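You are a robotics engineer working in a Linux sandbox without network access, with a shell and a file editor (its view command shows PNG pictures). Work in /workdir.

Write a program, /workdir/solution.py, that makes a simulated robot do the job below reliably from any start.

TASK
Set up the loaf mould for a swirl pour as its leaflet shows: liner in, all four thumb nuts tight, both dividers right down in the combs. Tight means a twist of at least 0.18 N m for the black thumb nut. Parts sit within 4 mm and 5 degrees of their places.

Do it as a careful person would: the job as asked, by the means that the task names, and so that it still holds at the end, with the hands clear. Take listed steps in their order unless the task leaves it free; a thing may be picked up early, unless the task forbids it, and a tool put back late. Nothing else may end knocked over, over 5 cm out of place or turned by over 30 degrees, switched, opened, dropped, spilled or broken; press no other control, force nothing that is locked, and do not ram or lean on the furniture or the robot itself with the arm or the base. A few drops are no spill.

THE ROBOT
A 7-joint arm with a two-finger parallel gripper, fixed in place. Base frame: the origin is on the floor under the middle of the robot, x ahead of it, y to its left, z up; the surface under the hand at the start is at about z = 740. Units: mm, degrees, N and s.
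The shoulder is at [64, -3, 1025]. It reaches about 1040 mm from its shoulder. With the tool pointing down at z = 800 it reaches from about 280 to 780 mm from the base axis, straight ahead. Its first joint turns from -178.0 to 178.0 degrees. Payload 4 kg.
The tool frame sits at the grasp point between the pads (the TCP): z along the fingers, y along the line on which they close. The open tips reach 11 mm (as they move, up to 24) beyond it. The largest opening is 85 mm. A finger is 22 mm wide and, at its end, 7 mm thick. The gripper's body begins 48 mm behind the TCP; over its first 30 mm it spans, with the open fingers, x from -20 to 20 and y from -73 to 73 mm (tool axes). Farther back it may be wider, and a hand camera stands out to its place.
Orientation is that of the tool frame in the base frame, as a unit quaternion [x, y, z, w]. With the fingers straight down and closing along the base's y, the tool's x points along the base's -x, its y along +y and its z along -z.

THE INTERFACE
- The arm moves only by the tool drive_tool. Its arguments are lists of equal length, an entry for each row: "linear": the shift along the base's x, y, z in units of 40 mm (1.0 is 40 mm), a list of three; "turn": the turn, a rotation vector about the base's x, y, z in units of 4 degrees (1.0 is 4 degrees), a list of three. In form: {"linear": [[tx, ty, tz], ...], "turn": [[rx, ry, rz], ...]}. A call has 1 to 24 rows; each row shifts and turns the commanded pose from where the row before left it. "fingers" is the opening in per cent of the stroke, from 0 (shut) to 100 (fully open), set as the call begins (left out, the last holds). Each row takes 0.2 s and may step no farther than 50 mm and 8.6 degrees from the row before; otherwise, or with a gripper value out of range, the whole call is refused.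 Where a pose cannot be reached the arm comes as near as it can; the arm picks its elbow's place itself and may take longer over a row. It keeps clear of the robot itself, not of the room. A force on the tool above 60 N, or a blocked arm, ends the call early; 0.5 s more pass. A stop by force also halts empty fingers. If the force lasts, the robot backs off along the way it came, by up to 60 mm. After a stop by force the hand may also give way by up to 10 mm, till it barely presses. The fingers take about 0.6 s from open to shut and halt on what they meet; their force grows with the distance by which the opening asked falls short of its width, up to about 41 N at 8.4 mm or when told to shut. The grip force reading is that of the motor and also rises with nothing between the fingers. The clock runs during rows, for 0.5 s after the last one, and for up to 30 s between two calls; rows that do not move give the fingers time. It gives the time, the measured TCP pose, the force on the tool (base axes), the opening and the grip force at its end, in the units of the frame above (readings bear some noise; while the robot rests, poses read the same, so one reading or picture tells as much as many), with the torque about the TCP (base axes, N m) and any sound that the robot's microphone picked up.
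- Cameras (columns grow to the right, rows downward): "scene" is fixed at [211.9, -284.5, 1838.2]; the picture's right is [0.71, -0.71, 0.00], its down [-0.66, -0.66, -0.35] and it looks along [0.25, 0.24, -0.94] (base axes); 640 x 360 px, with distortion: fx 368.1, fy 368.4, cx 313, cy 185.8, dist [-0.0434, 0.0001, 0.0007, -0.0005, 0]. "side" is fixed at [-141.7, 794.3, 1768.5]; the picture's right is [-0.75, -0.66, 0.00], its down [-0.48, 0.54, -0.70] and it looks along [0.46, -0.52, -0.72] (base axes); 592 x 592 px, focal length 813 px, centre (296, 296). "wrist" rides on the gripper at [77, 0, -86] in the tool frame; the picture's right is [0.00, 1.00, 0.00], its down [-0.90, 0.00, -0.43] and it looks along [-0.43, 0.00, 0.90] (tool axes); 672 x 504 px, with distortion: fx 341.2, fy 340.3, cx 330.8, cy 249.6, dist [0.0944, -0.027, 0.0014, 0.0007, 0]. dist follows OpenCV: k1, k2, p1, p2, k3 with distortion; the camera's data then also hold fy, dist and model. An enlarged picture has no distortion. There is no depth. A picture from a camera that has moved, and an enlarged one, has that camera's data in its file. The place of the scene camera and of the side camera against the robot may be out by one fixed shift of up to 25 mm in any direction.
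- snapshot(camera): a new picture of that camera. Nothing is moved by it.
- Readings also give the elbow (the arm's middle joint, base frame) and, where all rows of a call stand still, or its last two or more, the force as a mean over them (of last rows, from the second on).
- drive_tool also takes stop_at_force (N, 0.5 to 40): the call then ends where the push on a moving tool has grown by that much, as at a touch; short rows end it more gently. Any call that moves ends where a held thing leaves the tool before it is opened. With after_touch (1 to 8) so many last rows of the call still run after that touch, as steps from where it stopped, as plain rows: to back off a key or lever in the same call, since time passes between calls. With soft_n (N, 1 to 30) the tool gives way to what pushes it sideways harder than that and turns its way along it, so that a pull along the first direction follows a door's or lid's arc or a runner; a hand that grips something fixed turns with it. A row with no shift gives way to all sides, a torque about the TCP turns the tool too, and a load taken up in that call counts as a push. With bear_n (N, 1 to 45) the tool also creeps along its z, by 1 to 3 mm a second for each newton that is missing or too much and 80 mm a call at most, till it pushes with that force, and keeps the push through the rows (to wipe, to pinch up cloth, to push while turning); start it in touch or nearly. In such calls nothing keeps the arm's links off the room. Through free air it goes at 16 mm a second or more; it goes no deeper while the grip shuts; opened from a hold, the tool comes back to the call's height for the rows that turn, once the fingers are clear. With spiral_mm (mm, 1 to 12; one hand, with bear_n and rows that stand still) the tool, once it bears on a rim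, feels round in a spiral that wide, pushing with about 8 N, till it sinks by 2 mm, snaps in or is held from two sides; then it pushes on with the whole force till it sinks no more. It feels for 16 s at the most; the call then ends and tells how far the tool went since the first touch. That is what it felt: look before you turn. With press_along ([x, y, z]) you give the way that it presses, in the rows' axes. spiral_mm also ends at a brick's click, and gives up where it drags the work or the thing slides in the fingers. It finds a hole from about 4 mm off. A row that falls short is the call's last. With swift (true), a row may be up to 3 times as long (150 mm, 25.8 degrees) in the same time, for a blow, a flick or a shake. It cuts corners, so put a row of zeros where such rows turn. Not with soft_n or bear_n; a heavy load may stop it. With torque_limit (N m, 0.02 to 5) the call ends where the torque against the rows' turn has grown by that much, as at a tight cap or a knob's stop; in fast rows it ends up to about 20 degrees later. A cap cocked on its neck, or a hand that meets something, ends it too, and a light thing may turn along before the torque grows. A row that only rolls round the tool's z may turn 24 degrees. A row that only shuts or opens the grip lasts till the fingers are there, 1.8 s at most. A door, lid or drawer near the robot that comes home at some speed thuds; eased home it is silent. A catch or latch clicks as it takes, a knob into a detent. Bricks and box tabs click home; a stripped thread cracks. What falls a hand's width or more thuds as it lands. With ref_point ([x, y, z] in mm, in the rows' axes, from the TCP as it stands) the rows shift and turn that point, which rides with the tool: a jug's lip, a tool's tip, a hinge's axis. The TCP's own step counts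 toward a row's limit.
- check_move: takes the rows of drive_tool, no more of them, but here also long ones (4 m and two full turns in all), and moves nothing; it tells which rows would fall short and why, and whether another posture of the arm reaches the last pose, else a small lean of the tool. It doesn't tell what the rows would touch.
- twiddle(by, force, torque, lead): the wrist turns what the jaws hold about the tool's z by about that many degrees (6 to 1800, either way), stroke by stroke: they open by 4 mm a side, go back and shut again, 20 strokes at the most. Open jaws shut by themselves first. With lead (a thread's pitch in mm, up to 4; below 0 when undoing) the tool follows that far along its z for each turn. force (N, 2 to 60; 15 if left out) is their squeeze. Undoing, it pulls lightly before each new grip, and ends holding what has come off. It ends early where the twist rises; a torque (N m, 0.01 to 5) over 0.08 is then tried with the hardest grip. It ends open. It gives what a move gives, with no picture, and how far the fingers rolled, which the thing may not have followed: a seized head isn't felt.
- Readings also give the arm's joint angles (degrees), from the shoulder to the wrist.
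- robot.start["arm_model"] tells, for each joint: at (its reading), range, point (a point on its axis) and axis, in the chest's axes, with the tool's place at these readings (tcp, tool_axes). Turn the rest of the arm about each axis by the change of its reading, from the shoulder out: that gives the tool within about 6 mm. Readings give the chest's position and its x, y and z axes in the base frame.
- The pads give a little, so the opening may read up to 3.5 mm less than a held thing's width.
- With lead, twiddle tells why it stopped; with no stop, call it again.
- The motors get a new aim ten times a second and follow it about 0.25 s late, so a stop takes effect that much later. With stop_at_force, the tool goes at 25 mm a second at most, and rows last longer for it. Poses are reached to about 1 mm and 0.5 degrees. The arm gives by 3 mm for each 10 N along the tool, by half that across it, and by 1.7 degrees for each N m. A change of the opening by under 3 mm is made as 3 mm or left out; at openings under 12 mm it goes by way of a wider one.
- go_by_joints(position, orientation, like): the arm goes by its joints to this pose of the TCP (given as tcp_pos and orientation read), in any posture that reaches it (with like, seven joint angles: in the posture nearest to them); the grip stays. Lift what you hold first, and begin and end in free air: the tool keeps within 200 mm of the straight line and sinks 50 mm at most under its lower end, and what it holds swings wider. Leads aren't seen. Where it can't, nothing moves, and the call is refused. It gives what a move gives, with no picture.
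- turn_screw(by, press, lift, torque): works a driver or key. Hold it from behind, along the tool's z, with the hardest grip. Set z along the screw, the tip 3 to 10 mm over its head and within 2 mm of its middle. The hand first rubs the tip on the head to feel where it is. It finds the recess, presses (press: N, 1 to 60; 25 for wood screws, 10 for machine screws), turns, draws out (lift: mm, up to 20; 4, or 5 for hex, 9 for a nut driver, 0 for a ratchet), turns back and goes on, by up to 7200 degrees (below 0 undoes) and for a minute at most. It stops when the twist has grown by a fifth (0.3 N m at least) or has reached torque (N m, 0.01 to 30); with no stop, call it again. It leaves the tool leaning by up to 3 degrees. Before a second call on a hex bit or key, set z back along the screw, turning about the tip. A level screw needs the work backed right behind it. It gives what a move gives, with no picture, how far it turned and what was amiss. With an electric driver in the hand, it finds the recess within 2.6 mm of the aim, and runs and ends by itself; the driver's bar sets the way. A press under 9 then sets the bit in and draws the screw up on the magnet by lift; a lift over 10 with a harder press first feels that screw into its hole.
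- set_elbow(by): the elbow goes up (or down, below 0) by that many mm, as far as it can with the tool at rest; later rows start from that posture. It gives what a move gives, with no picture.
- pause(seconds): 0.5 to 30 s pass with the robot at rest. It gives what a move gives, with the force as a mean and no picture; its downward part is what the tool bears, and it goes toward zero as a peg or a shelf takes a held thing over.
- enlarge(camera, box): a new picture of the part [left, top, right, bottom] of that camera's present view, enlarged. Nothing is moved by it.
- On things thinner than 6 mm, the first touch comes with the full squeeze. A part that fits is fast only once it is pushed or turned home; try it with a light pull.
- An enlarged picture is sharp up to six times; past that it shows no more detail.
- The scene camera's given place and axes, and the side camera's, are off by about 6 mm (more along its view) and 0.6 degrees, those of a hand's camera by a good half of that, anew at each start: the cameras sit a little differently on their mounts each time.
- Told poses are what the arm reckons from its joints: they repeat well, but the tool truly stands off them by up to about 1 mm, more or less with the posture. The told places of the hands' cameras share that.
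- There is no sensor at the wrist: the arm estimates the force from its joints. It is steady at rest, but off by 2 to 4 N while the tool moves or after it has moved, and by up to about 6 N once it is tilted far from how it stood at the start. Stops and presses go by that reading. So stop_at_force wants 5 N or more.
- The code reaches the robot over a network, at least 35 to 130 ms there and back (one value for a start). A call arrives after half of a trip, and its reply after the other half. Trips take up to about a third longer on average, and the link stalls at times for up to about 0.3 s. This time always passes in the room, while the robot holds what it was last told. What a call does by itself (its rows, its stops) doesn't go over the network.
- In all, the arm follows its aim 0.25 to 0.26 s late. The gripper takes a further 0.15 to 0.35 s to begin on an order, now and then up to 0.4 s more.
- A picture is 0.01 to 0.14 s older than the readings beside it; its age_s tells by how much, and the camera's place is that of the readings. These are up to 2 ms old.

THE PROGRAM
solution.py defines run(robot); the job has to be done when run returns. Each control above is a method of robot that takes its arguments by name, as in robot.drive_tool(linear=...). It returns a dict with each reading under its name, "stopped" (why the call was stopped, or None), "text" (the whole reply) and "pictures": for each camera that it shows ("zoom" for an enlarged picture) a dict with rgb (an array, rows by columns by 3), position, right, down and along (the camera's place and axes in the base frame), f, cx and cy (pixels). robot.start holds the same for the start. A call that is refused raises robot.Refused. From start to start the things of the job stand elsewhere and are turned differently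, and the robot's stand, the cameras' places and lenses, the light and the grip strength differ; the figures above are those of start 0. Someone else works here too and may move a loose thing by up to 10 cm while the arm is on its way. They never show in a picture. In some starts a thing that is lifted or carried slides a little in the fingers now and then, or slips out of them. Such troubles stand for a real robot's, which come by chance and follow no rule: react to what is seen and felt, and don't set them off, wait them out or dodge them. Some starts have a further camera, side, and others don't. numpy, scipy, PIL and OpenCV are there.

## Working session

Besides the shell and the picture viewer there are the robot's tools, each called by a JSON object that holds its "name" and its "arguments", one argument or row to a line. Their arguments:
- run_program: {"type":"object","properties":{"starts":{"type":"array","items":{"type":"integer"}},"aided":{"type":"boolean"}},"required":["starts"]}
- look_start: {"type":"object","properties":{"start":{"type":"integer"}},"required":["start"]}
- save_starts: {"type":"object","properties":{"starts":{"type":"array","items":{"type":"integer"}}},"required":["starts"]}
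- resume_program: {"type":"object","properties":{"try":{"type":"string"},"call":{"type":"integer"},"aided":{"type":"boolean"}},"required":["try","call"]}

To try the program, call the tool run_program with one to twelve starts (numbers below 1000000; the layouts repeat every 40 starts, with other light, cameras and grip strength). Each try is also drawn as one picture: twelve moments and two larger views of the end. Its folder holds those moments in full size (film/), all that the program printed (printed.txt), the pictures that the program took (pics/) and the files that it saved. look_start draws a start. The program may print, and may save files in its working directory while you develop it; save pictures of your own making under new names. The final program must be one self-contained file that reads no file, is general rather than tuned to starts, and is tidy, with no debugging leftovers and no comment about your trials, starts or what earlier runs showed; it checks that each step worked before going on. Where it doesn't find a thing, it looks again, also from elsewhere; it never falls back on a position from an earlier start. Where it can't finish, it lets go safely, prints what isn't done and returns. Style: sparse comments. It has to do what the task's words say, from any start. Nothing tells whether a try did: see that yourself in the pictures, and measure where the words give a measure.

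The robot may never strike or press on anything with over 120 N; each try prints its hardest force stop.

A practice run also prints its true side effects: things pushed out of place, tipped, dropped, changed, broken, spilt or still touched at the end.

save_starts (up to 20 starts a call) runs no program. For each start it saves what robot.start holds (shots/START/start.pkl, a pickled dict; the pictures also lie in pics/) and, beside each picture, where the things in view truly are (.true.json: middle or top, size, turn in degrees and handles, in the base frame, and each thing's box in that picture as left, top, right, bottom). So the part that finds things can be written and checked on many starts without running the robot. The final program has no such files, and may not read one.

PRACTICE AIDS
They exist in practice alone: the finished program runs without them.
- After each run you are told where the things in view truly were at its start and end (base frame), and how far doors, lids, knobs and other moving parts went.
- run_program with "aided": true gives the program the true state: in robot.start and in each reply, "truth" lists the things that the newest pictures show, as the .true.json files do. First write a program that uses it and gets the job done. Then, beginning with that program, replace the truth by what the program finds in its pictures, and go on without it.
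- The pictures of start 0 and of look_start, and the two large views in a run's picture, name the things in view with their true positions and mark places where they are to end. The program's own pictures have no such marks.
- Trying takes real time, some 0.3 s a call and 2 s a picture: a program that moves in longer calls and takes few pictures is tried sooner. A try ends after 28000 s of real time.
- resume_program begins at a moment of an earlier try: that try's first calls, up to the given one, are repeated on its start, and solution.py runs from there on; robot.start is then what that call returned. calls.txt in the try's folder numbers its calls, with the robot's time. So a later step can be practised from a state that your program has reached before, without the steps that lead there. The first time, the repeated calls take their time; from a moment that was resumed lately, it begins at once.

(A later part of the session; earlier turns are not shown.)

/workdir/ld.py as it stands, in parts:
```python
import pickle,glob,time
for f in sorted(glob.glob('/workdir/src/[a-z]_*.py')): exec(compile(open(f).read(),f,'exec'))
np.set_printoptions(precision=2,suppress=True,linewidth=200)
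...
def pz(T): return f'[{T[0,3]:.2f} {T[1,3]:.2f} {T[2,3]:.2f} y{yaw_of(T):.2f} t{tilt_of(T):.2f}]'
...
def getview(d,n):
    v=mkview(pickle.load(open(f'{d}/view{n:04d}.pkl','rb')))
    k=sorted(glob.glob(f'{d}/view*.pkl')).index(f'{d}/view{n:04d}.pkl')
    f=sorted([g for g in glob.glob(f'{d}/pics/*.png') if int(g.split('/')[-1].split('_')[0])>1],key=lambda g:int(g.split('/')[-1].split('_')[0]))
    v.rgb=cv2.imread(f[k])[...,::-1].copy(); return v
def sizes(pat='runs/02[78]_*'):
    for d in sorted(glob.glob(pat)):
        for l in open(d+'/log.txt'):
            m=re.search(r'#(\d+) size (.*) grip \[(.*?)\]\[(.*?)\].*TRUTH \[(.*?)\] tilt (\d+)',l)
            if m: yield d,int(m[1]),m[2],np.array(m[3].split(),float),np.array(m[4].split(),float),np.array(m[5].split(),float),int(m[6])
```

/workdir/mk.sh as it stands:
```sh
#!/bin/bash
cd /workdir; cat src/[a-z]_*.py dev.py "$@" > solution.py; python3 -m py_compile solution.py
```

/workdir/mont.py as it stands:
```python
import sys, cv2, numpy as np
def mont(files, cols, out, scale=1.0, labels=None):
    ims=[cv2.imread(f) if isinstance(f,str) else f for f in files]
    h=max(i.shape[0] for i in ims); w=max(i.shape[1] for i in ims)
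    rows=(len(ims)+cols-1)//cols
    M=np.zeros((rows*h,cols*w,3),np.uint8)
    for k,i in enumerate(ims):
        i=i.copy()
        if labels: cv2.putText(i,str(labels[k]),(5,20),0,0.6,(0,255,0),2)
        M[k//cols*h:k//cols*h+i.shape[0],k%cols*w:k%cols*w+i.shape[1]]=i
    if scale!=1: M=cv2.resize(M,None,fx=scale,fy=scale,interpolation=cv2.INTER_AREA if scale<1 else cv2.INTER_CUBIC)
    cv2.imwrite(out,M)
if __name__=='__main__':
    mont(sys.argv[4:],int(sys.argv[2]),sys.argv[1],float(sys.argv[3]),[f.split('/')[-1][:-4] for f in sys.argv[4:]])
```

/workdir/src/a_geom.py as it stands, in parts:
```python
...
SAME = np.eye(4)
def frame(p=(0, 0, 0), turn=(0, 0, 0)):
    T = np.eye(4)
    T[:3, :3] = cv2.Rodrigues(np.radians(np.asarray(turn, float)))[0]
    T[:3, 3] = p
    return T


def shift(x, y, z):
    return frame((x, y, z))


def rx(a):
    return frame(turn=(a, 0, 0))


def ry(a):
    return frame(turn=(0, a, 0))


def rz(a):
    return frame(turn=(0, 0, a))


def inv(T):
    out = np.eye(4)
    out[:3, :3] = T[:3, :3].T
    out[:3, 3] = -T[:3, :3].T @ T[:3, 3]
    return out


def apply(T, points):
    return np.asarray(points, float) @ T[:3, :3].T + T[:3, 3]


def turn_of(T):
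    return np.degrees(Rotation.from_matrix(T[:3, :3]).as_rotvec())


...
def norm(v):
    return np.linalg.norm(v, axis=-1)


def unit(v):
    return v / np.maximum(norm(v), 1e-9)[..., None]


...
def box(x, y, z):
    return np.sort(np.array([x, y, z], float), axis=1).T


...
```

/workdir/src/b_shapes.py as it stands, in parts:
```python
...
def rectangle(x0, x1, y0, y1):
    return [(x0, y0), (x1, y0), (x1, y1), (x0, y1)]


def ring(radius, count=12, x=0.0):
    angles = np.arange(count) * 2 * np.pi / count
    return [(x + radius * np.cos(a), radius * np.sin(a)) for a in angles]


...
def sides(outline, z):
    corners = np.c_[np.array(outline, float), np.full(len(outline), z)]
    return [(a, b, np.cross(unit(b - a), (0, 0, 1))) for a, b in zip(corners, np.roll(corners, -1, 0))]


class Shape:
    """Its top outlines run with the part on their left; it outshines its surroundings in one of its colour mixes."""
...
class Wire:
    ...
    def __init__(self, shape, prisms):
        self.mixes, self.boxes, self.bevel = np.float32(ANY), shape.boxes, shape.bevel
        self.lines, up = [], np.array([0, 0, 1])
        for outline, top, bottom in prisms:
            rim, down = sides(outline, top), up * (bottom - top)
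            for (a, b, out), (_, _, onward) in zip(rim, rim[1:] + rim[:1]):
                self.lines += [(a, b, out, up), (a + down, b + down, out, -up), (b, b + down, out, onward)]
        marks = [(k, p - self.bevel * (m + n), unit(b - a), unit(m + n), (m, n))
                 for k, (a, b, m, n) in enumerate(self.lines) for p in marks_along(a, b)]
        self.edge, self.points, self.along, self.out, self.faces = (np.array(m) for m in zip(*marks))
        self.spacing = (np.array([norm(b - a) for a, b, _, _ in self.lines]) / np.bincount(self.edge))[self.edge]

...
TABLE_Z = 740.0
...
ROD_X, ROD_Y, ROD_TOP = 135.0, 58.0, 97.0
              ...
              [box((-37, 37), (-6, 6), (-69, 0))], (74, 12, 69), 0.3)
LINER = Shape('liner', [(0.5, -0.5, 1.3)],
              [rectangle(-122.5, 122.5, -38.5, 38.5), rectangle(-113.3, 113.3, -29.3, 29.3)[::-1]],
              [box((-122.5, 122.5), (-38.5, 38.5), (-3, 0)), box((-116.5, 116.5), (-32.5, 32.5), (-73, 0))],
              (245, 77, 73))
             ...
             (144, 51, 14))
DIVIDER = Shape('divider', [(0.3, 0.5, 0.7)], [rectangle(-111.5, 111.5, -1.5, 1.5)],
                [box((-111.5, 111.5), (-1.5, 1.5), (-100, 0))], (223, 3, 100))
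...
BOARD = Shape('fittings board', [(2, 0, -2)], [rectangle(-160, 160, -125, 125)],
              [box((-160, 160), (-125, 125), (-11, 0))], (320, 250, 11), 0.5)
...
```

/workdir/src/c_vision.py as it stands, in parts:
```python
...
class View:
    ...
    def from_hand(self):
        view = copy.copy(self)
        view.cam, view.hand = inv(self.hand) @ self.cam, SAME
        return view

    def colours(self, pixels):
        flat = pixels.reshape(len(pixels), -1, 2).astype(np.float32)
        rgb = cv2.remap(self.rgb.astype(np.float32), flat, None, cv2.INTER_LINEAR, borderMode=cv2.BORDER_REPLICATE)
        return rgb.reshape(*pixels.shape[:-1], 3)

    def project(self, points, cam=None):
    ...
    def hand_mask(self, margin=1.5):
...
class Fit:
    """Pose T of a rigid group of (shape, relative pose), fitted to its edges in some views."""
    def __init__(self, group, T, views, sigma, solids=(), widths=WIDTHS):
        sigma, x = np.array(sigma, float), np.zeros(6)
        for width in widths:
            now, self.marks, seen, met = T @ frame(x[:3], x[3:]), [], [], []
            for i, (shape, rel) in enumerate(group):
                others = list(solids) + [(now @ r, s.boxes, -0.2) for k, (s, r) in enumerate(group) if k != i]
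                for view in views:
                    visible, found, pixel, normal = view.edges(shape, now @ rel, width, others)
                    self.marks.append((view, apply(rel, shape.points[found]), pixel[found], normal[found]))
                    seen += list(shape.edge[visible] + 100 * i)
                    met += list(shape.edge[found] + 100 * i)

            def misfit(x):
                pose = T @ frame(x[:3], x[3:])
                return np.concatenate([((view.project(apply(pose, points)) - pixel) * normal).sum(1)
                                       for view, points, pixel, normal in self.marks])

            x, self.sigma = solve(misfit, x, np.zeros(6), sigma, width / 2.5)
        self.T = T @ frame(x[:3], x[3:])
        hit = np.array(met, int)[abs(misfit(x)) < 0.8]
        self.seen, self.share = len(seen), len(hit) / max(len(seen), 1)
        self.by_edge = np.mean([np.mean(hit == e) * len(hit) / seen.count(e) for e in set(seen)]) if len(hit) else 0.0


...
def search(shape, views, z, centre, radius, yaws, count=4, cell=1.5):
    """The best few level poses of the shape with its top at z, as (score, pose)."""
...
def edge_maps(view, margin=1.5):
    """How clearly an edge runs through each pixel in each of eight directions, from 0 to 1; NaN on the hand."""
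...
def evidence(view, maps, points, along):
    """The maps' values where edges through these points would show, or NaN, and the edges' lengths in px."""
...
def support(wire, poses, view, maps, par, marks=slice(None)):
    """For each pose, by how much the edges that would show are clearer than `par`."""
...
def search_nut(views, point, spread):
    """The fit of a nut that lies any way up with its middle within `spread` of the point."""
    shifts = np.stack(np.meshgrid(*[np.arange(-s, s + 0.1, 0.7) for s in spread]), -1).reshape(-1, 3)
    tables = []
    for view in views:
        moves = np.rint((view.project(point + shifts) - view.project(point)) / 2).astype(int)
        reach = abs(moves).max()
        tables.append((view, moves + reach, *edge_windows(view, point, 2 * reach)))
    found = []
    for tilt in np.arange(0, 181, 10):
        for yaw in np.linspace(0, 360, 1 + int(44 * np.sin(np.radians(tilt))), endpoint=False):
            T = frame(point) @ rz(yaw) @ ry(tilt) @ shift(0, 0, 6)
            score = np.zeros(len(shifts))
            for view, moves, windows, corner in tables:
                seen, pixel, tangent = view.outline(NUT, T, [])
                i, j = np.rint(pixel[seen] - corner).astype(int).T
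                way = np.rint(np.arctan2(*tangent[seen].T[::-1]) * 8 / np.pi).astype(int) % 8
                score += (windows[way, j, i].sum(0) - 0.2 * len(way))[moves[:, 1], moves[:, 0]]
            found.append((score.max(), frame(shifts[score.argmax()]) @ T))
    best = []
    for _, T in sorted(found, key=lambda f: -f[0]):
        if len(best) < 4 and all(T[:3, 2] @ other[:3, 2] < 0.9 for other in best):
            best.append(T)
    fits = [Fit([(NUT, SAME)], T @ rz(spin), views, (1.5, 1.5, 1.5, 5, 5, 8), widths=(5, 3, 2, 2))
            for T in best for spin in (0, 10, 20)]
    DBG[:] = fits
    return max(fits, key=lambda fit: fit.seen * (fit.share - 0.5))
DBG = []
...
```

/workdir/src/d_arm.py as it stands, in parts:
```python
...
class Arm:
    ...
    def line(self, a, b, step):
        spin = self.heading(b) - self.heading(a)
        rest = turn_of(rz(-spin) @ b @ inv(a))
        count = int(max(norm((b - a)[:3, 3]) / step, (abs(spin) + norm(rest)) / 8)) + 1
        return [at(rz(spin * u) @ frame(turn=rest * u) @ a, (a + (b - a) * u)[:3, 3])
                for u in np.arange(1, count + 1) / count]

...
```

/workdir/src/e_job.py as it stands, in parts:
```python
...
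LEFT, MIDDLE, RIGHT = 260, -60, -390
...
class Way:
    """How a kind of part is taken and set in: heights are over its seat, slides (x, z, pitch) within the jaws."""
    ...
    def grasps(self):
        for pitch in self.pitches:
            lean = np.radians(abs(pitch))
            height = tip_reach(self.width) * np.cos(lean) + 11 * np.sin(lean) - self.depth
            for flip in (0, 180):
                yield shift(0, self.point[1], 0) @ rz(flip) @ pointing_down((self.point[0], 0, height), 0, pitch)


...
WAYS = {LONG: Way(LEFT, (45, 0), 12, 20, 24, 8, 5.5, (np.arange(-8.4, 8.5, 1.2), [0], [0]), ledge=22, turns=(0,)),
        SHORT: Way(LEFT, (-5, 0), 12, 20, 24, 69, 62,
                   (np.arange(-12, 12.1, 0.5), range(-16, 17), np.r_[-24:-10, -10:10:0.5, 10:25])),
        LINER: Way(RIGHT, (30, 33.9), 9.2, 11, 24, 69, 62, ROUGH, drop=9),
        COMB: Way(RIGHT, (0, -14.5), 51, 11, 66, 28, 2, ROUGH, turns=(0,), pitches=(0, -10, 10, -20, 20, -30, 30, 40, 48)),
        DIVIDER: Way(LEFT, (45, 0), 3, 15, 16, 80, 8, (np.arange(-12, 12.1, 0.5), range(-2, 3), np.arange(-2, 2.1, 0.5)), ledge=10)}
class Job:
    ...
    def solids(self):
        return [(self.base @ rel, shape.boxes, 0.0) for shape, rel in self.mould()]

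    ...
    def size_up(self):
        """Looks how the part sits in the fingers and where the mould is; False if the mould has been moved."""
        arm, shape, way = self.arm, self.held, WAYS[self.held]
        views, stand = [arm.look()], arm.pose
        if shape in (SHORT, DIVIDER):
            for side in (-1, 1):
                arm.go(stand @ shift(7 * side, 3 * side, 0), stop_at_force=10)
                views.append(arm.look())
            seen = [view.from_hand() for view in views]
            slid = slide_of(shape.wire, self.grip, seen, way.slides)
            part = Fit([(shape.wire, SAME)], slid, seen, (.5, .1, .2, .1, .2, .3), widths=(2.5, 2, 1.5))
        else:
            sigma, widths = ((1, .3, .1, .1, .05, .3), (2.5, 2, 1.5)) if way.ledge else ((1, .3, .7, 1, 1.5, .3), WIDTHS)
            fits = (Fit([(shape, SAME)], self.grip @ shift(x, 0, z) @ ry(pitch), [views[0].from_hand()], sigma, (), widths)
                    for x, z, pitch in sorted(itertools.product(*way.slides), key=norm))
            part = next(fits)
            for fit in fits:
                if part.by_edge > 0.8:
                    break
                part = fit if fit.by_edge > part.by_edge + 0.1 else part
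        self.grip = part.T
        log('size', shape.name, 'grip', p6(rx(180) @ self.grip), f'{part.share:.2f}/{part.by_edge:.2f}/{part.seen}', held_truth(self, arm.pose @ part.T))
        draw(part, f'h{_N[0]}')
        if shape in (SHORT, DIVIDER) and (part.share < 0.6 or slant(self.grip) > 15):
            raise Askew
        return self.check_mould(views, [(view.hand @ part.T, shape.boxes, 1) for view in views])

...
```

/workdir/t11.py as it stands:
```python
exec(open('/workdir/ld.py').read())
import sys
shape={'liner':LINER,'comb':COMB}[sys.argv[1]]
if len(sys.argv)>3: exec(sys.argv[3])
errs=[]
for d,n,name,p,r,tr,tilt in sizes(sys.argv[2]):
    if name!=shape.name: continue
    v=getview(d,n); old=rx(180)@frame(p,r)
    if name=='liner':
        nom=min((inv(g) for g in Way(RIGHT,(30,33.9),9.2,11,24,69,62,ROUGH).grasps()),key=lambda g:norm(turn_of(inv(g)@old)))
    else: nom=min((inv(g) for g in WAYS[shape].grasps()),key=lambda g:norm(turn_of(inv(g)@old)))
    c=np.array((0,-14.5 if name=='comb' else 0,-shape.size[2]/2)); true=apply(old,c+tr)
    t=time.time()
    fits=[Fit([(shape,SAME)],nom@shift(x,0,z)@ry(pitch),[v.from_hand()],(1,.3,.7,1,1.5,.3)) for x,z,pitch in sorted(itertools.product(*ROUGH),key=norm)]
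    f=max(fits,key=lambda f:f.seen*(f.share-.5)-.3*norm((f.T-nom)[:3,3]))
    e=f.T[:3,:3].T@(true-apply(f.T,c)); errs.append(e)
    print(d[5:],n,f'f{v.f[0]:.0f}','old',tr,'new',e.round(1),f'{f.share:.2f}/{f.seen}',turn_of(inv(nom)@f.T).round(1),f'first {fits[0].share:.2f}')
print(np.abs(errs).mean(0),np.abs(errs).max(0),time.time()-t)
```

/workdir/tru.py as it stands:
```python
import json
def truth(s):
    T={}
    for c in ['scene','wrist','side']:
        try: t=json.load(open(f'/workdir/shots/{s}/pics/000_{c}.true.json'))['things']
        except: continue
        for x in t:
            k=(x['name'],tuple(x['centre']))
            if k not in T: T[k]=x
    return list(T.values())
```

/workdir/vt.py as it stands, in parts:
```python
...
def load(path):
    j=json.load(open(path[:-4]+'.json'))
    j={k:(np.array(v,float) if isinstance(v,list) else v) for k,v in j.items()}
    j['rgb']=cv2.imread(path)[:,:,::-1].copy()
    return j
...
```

```bash
cd /workdir && cat > t12.py <<'E'
exec(open('/workdir/ld.py').read())
ims=[]
for d,n,name,p,r,tr,tilt in sizes('runs/031*'):
    if name!='liner' or (d[-2:],n) not in (('84',208),('72',208),('91',226),('88',208)): continue
    v=getview(d,n); old=rx(180)@frame(p,r)
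    nom=min((inv(g) for g in WAYS[LINER].grasps()),key=lambda g:norm(turn_of(inv(g)@old)))
    im=cv2.resize(v.rgb[...,::-1],None,fx=2,fy=2,interpolation=cv2.INTER_CUBIC); h=v.from_hand()
    T=nom@shift(0,-33.9,0)@shift(0,67.8,0)@rx(1.2)@shift(0,-33.9,0)
    for a,b,m,k in [l for o in (rectangle(-122.5,122.5,-38.5,38.5),rectangle(-113.3,113.3,-29.3,29.3)) for l in [(a,b,0,0) for a,b,_ in sides(o,0)]]:
        q=h.project(apply(T,np.linspace(a,b,60)))
        for x in q: cv2.circle(im,tuple(np.rint(np.clip(x,-1e4,1e4)*2+.5).astype(int).tolist()),1,(0,255,0),-1)
    ims.append(im[:400]); print(d,h.cam[:3,3])
cv2.imwrite('v/a.png',np.vstack(ims[:4])[:,:])
E
python3 t12.py; grep -h " cal " runs/031_start{72,84,88,91}/log.txt
```

```text
runs/031_start72 [ 72.73   1.12 -83.55]
runs/031_start84 [ 72.14   1.01 -83.82]
runs/031_start88 [ 76.01   0.06 -84.17]
runs/031_start91 [ 80.01   3.84 -88.47]
   51 #26 cal [1.12 2.51 4.3 ][ 0.27 -0.29  0.15] [619.09 -39.30 759.95 y92.85 t0.03] 0.9842726081258192
   52 #26 cal [1.01 3.16 4.31][-0.09 -0.51 -0.4 ] [543.55 -28.71 759.58 y90.41 t0.10] 0.9973770491803279
   52 #26 cal [ 0.06 -0.18  2.33][ 0.16  0.09 -0.05] [572.62 20.71 760.08 y89.99 t0.02] 0.9954188481675392
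   55 #30 cal [ 3.84 -1.94 -3.28][-0.04 -0.4  -0.02] [560.36 -44.36 759.15 y87.30 t0.15] 0.9986824769433466
```

View /workdir/v/a.png

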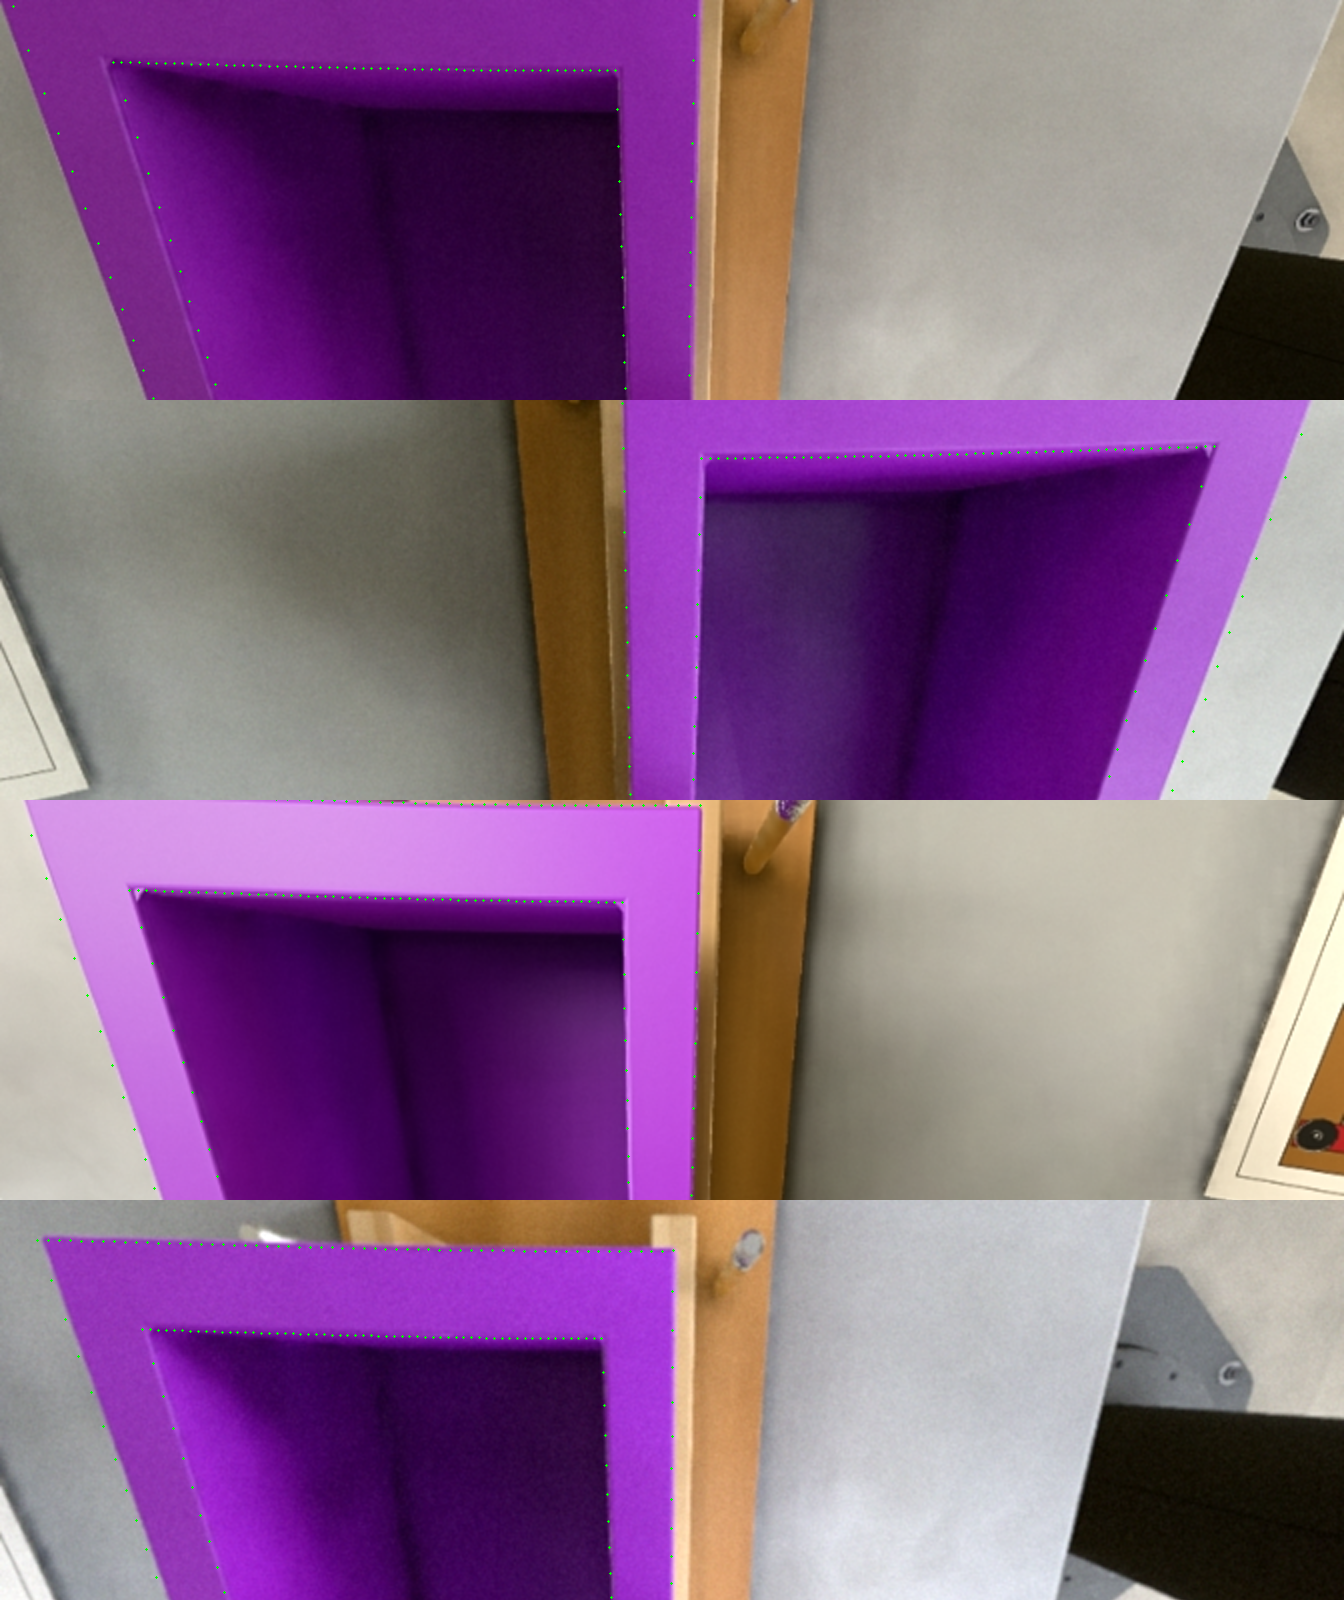

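```bash
cd /workdir && python3 t11.py liner 'runs/03[01]_*' "LINER.mixes=np.float32([(0.5,-0.5,1.3),(0.8,-1.6,0.8),(0,2,0)])" | cut -c1-150;  python3 t11.py liner 'runs/02[89]_*' "LINER.mixes=np.float32([(0.5,-0.5,1.3),(0.8,-1.6,0.8),(0,2,0)])" | tail -1; python3 t11.py comb 'runs/03[1]_*' | cut -c1-150 | awk 'NR%2==0 || NR>27'
```

```text
030_start70 243 f341 old [-0.5 -0.1  0. ] new [-0.5  0.1  0.3] 0.96/80 [ 1.2 -0.8  0.1] first 0.95
030_start70 246 f341 old [-1.1 -0.  -0.2] new [-1.   0.4  0.6] 0.96/80 [ 1.4 -0.5  0.1] first 0.96
031_start62 221 f341 old [ 0.3 -1.1 -0.4] new [ 0.2 -1.4 -0.2] 1.00/57 [ 1.7  0.1 -0. ] first 1.00
031_start62 224 f341 old [ 0.8 -1.5 -0.2] new [ 0.6 -1.6  0.2] 1.00/57 [ 1.9  0.2 -0. ] first 1.00
031_start72 205 f341 old [-1.8  0.2  1.2] new [-0.8  0.2  1.1] 0.98/60 [ 0.7  0.7 -0.2] first 0.98
031_start72 208 f341 old [-2.8 -0.1  1.2] new [-1.4  0.4  1.2] 0.98/60 [ 0.8  0.7 -0.2] first 0.98
031_start76 209 f341 old [ 1.5 -0.2 -2.2] new [ 1.3 -0.7 -2.1] 0.99/77 [ 1.1 -0.1  0.4] first 0.99
031_start76 212 f341 old [ 1.7 -0.8 -2.5] new [ 1.5 -0.9 -2.1] 0.99/77 [ 1.3 -0.1  0.4] first 0.99
031_start82 205 f341 old [-1.   0.2 -0.7] new [-1.  -0.3 -0.9] 0.88/74 [ 2.4 -0.1 -0.1] first 0.88
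031_start82 208 f341 old [-0.5  0.3 -0.7] new [-0.5 -0.1 -0.7] 0.86/73 [ 2.5 -0.1 -0.1] first 0.86
031_start84 205 f341 old [-5.4  2.1  0.7] new [0.5 1.5 0.7] 0.90/62 [ 2.  -1.5 -0.1] first 0.61
031_start84 208 f341 old [-5.8  1.   0.4] new [0.  0.5 0.4] 0.97/61 [ 2.  -1.6 -0.1] first 0.65
031_start87 218 f341 old [-0.4  0.8  0.3] new [-0.3  0.6  0.3] 0.99/75 [ 1.2 -0.3 -0. ] first 0.99
031_start87 221 f341 old [0.1 0.8 0.4] new [0.3 0.5 0.5] 0.99/76 [ 1.6  0.  -0.1] first 0.97
031_start88 205 f341 old [ 0.8 -0.3 -0.6] new [ 1.2 -0.6 -0.6] 0.98/62 [ 2.2 -0.1 -0.1] first 0.98
031_start88 208 f341 old [ 0.8 -0.7 -0.9] new [ 1.1 -0.7 -0.7] 0.98/62 [ 2.  -0.2 -0.1] first 0.98
031_start91 226 f341 old [-0.7  0.3  0.7] new [-0.6  1.6  2.8] 0.87/78 [-0.1  0.3 -0.1] first 0.87
031_start91 229 f341 old [-0.3 -0.7  0.8] new [-0.6  0.   1. ] 0.86/78 [ 1.7  0.  -0.1] first 0.85
[0.75 0.68 0.92] [1.54 1.62 2.84] 1.1606929302215576
[1.23 2.05 2.05] [ 5.85 24.51 23.94] 1.0038700103759766
031_start62 257 f341 old [0.6 0.4 1.1] new [0.6 0.4 1. ] 0.95/120 [0.5 0.1 0. ] first 0.95
031_start62 310 f341 old [-0.8 -0.5  1.4] new [-0.8 -0.5  1.4] 0.99/112 [ 1.2  0.6 -0.1] first 0.99
031_start72 241 f341 old [-0.5 -0.3  0.2] new [-0.6 -0.3  0.4] 0.95/117 [ 1.4  0.2 -0.3] first 0.95
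031_start72 273 f341 old [ 0.3 -0.1  0.8] new [ 0.3 -0.1  0.8] 0.86/106 [1.1 0.5 0.1] first 0.85
031_start76 245 f341 old [-1.8  2.1 -0.7] new [-1.7  2.  -0.7] 0.90/105 [1.1 0.2 0.1] first 0.90
031_start76 277 f341 old [ 2.1 -2.1 -0.8] new [ 2.1 -2.1 -0.8] 0.97/115 [1.7 0.8 0.3] first 0.96
031_start82 241 f341 old [-0.2 -1.4  0.5] new [-0.2 -1.4  0.4] 0.89/142 [ 1.2 -0.3 -0.4] first 0.89
031_start82 273 f341 old [-0.   0.4  1. ] new [0.1 0.4 1.2] 0.90/143 [ 1.5  0.6 -0.2] first 0.90
031_start87 256 f341 old [-0.6 -0.3  1.2] new [-0.6 -0.3  1.3] 0.95/107 [ 0.8 -0.1 -0.1] first 0.95
031_start87 290 f341 old [ 1.2 -0.2  0.7] new [ 1.  -0.1  0.5] 0.97/109 [ 0.  -0.9 -0. ] first 0.94
031_start88 241 f341 old [0.4 0.9 0.6] new [0.3 1.  1. ] 0.97/141 [ 0.3 -0.1 -0.2] first 0.93
031_start88 273 f341 old [-0.5 -0.5  0.4] new [-0.5 -0.5  0.5] 0.91/127 [1.2 0.4 0.2] first 0.91
031_start91 262 f341 old [-0.2  0.7  1.4] new [-0.5  0.7  1.9] 0.97/123 [ 0.1 -1.  -0.3] first 0.95
031_start91 295 f341 old [ 0.4 -0.6  1.2] new [ 0.4 -0.6  1.2] 0.96/119 [1.6 0.2 0.5] first 0.95
[0.74 0.84 0.89] [2.18 2.08 1.88] 1.0559535026550293
```

```bash
cd /workdir && python3 - <<'E'
s=open('src/e_job.py').read()
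s=s.replace("""            fits = (Fit([(shape, SAME)], self.grip @ shift(x, 0, z) @ ry(pitch), [views[0].from_hand()], sigma, (), widths)
                    for x, z, pitch in sorted(itertools.product(*way.slides), key=norm))
            part = next(fits)
            for fit in fits:
                if part.by_edge > 0.8:
                    break
                part = fit if fit.by_edge > part.by_edge + 0.1 else part
""","""            fits = [Fit([(shape, SAME)], self.grip @ shift(x, 0, z) @ ry(pitch), [views[0].from_hand()], sigma, (), widths)
                    for x, z, pitch in itertools.product(*way.slides)]
            part = max(fits, key=lambda fit: fit.worth - 0.3 * norm((fit.T - self.grip)[:3, 3]))
""")
s=s.replace("LINER: Way(RIGHT, (30, 33.9)","LINER: Way(RIGHT, (40, 33.9)")
open('src/e_job.py','w').write(s)
s=open('src/c_vision.py').read()
s=s.replace("        self.by_edge =","        self.worth = len(hit) - len(seen) / 2\n        self.by_edge =")
s=s.replace("key=lambda fit: fit.seen * (fit.share - 0.5))","key=lambda fit: fit.worth)")
open('src/c_vision.py','w').write(s)
s=open('src/b_shapes.py').read()
a=s.index("LINER = Shape"); b=s.index("DIVIDER = Shape")
s=s[:a]+'''RIM, MOUTH = rectangle(-122.5, 122.5, -38.5, 38.5), rectangle(-113.3, 113.3, -29.3, 29.3)[::-1]
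LINER = Shape('liner', [(0.5, -0.5, 1.3), (0.8, -1.6, 0.8), (0, 2, 0)], [RIM, MOUTH],
              [box((-116.5, 116.5), (-32.5, 32.5), (-73, -70))]
              + [part for s in (-1, 1) for wide, z in ((0, -73), (6, -3)) for part in (
                  box((-116.5 - wide, 116.5 + wide), (s * 29.3, s * (32.5 + wide)), (z, 0)),
                  box((s * 113.3, s * (116.5 + wide)), (-32.5 - wide, 32.5 + wide), (z, 0)))],
              (245, 77, 73), prisms=[(RIM, 0, -3), (MOUTH, 0, 0), (rectangle(-116.5, 116.5, -32.5, 32.5), -3, -73)])
TEETH = [(-26, -11), (-26, -40), (-11.9, -40), (-11.9, -22.5), (-8.1, -22.5), (-8.1, -40),
         (8.1, -40), (8.1, -22.5), (11.9, -22.5), (11.9, -40), (26, -40), (26, -11)]
COMB = Shape('comb', [(2, -1, -1)],
             [[(72, 11), (-72, 11), (-72, -11), *TEETH, (72, -11)], ring(4, x=-ROD_Y)[::-1], ring(4, x=ROD_Y)[::-1]],
             [box((-72, 72), (-11, 11), (-14, 0)), box((-26, 26), (-40, -11), (-8, 0))],
             (144, 51, 14), prisms=[(rectangle(-72, 72, -11, 11), 0, -14), (TEETH, 0, -8)])
'''+s[b:]
s=s.replace("""                self.lines += [(a, b, out, up), (a + down, b + down, out, -up), (b, b + down, out, onward)]
""","""                lines = [(a, b, out, up), (a + down, b + down, out, -up), (b, b + down, out, onward)]
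                self.lines += lines if bottom < top else lines[:1]
""")
open('src/b_shapes.py','w').write(s)
E
cat > t13.py <<'E'
exec(open('/workdir/ld.py').read())
# rails: rectify views of the parts board at rail-top height
d='runs/030_start78'; dd=pickle.load(open(d+'/drop0161.pkl','rb')); views=[getview(d,n) for n in dd['views']]
(sc,T),=search(BOARD,views,751,(590,250),120,np.arange(-45,45,1.5),1); f=Fit([(BOARD,SAME)],T,views,(3,3,.3,.1,.1,2)); print(sc,pz(f.T),f.share)
ims=[]
for v in views[3:]:
    g=np.stack(np.meshgrid(np.arange(-170,170,.5),np.arange(-135,135,.5),[16]),-1)[:,:,0]
    im=v.colours(v.project(apply(f.T,g)))[...,::-1].astype(np.uint8).copy()
    for y in range(-120,121,20): cv2.putText(im,str(y),(0,int((y+135)*2)+4),0,.4,(0,255,0)); cv2.line(im,(30,(y+135)*2),(50,(y+135)*2),(0,255,0))
    for x in range(-160,161,20): cv2.putText(im,str(x),(int((x+170)*2)-10,10),0,.35,(0,255,0)); cv2.line(im,((x+170)*2,12),((x+170)*2,25),(0,255,0))
    ims.append(im)
cv2.imwrite('v/a.png',np.hstack(ims))
E
python3 t13.py
```

```text
0.7414703369140625 [585.86 253.94 751.25 y-6.82 t0.10] 0.826302729528536
```

View /workdir/v/a.png

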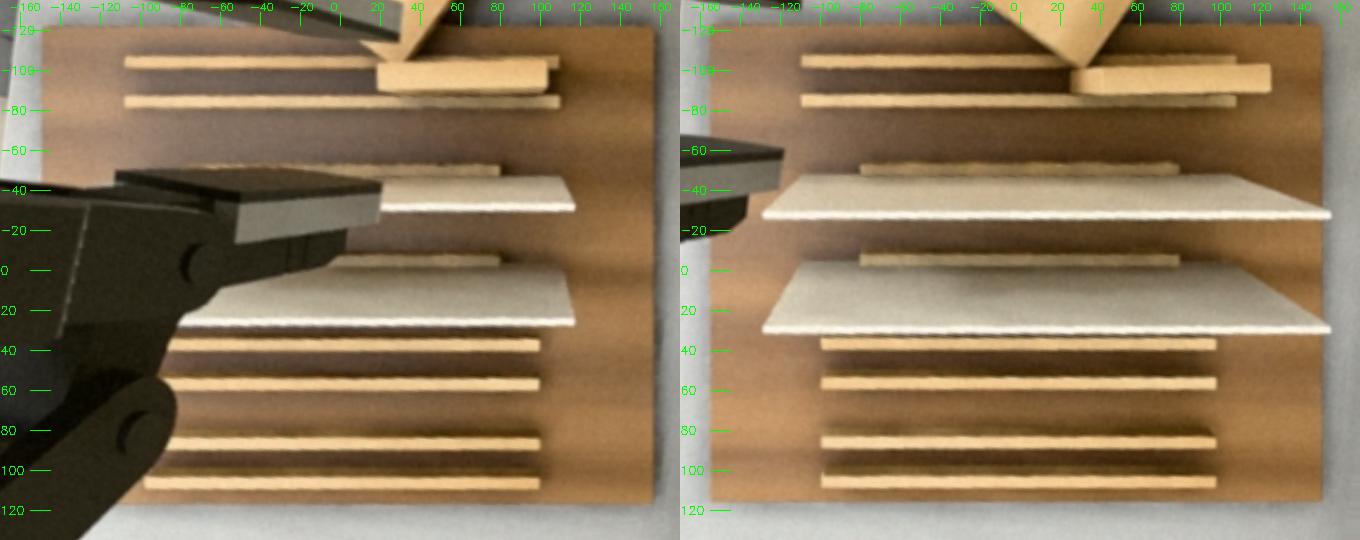

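```bash
cd /workdir && python3 - <<'E'
from tru import truth
import glob,numpy as np
o=[]
for s in sorted(int(d.split('/')[-1]) for d in glob.glob('shots/*')):
    t=truth(s); b=[x for x in t if 'base' in x['name']][0]['centre']
    l=[x['centre'][0]-96-b[0] for x in t if 'leaflet' in x['name']]
    f=[np.array(x['centre'][:2])-b[:2] for x in t if 'fittings' in x['name']]; p=[np.array(x['centre'][:2])-b[:2] for x in t if 'parts board' in x['name']]
    o.append([min(l) if l else np.nan,*(f[0] if f else [np.nan]*2),*(p[0] if p else [np.nan]*2),b[0],b[1]])
print(np.nanmin(o,0),np.nanmax(o,0))
E
cat > src/cc_seek.py <<'E'

def picture_edges(view):
    """The straight edges in a picture, each as the rays to its two ends."""
    lines = []
    for mix, offset in (((.4, .4, .2), 0), ((.7, -.7, 0), 100)):
        grey = np.clip(cv2.GaussianBlur(view.rgb @ np.float32(mix), (0, 0), 0.7) + offset, 0, 255).astype(np.uint8)
        found = cv2.createLineSegmentDetector().detect(grey)[0]
        lines += [] if found is None else list(found.reshape(-1, 2, 2))
    lines = np.array(lines).reshape(-1, 2, 2)
    i, j = lines.mean(1).astype(int).T
    lines = lines[(norm(lines[:, 1] - lines[:, 0]) > 16) & (view.hand_mask(3)[j, i] == 0)]
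    flat = cv2.undistortPoints(((lines - view.centre) / view.f).reshape(-1, 1, 2), np.eye(3), view.dist)
    return np.dstack([flat.reshape(-1, 2, 2), np.ones((len(lines), 2))]) @ view.cam[:3, :3].T


def within(points, solids, margin):
    out = np.zeros(points.shape[:-1], bool)
    for T, boxes, *_ in solids:
        local = apply(inv(T), points)[..., None, :]
        out |= ((local > boxes[:, 0] - margin) & (local < boxes[:, 1] + margin)).all(-1).any(-1)
    return out


def edges_in_space(views, maps, region, known, count=30):
    """The clearest straight edges (pairs of points) in the region that are no part of the known solids."""
    rays, edges, worths = [picture_edges(view) for view in views], [], []
    for i, j in itertools.combinations(range(len(views)), 2):
        eyes = views[i].cam[:3, 3], views[j].cam[:3, 3]
        m, n = (unit(np.cross(r[:, 0], r[:, 1])) for r in (rays[i], rays[j]))
        a, b = np.nonzero(abs(m @ n.T) < 0.99)
        ends = np.concatenate([eye + r * ((plane @ (other - eye))[:, None] / (r * plane[:, None]).sum(2))[..., None]
                               for eye, other, r, plane in ((*eyes, rays[i][a], n[b]), (*eyes[::-1], rays[j][b], m[a]))], 1)
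        ends = ends[within(ends, [region], 0).all(1)]
        way = unit(ends[:, 1] - ends[:, 0])
        reach = (ends * way[:, None]).sum(2)
        overlap = np.minimum(reach[:, 1], reach[:, 2:].max(1)) - np.maximum(reach[:, 0], reach[:, 2:].min(1))
        ends = np.take_along_axis(ends, reach.argsort(1)[:, [0, 3], None], 1)
        keep = (overlap > 12) & (np.ptp(reach, axis=1) < 300)
        points, way = np.linspace(ends[keep, 0], ends[keep, 1], 12, axis=1), way[keep]
        others = [evidence(views[k], maps[k], points, way[:, None])[0] for k in range(len(views)) if k not in (i, j)]
        worth = np.nansum(np.array(others) - 0.25, (0, 2)) * np.sqrt(overlap[keep])
        new = within(points, known, 2.5).mean(1) < 0.7
        edges += list(ends[keep][new])
        worths += list(worth[new])
    best = []
    for k in np.argsort(worths)[::-1]:
        if len(best) < count and worths[k] > 0 and all(min(abs(edges[k] - e).max(), abs(edges[k][::-1] - e).max()) > 5 for e in best):
            best.append(edges[k])
    return best


def poses_along(shape, ends):
    """The poses that lay an edge of the shape along this one, corner to corner."""
    way, length = unit(ends[1] - ends[0]), norm(ends[1] - ends[0])
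    rolls, poses = np.array([rx(a) for a in range(0, 360, 3)]), []
    for end, x in zip(ends, (way, -way)):
        y = unit(np.cross(x, (0.01, 0.02, 1)))
        corner = frame(end)
        corner[:3, :3] = np.c_[x, y, np.cross(x, y)]
        for a, b, m, _ in shape.wire.lines:
            if norm(b - a) > max(length - 6, 50):
                for start, along in ((a, unit(b - a)), (b, unit(a - b))):
                    own = frame(start)
                    own[:3, :3] = np.c_[along, m, np.cross(along, m)]
                    poses.append(corner @ rolls @ inv(own))
    return np.concatenate(poses) if poses else np.zeros((0, 4, 4))


def search_any_way(shape, views, region, known):
    """Fits of the shape, lying any way up, to the edges that the known solids do not account for; the best first."""
    wire, maps = shape.wire, [edge_maps(view) for view in views]
    ends = edges_in_space(views, maps, region, known)
    t0 = time.time()
    for view, unexplained in zip(views, maps):
        pass

    def best(poses, count, marks=slice(None)):
        worth = sum(support(wire, poses, view, m, 0.25, marks) for view, m in zip(views, maps))
        return poses[np.argsort(-worth)[:count]], worth.max()

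    found = []
    for edge in ends:
        poses = poses_along(shape, edge)
        corners = np.array(list(itertools.product(*zip(wire.points.min(0), wire.points.max(0)))))
        poses = poses[(poses[:, 2, :3] @ corners.T + poses[:, 2, 3:]).min(1) > TABLE_Z - 12]
        if len(poses):
            poses, _ = best(poses, 150, slice(None, None, len(wire.points) // 30))
            poses, _ = best(poses, 4)
            slides = np.array([frame(unit(edge[1] - edge[0]) * d) for d in np.arange(-60, 61, 2)])
            poses, worth = best((slides[:, None] @ poses).reshape(-1, 4, 4), 1)
            found.append((worth, poses[0]))
    middle, fits = frame((wire.points.min(0) + wire.points.max(0)) / 2), []
    for _, T in sorted(found, key=lambda f: -f[0])[:6]:
        for turn in (SAME, rx(180), ry(180), rz(180)):
            fits.append(Fit([(wire, SAME)], T @ middle @ turn @ inv(middle), views, (4, 3, 3, 3, 2, 2), known, (5, 3, 2, 1.5)))
    DBG[:] = [ends, sorted(found, key=lambda f: -f[0]), time.time() - t0]
    return sorted(fits, key=lambda fit: -fit.worth)
E
python3 - <<'E'
s=open('/workdir/src/b_shapes.py').read()
s=s.replace("SLAB =","""RACK = Shape('parts board', BOARD.mixes, [rectangle(-160, 160, -125, 125)],
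             [*BOARD.boxes] + [box((-x, x), (y + s * slot, y + s * (slot + 6)), (0, 16)) for s in (-1, 1) for x, y, slot in
                               ((110, -95, 6.7), (80, -45, 2.2), (80, 0, 2.2), (100, 47.5, 6.7), (100, 97.5, 6.7))],
             BOARD.size, 0.5)
SLAB =""")
open('/workdir/src/b_shapes.py','w').write(s)
E
sed -i 's/\[a-z\]_\*\.py/[a-z]*_*.py/' ld.py mk.sh; ls src; cat mk.sh; head -2 ld.py
```

```text
[ 161.  -22. -337.  -56.  307.  420. -180.] [ 250.   30. -310.   59.  346.  624.   44.]
a_geom.py
b_shapes.py
c_vision.py
cc_seek.py
d_arm.py
e_job.py
f_nuts.py
g_run.py
#!/bin/bash
cd /workdir; cat src/[a-z]*_*.py dev.py "$@" > solution.py; python3 -m py_compile solution.py
import pickle,glob,time
for f in sorted(glob.glob('/workdir/src/[a-z]*_*.py')): exec(compile(open(f).read(),f,'exec'))
```

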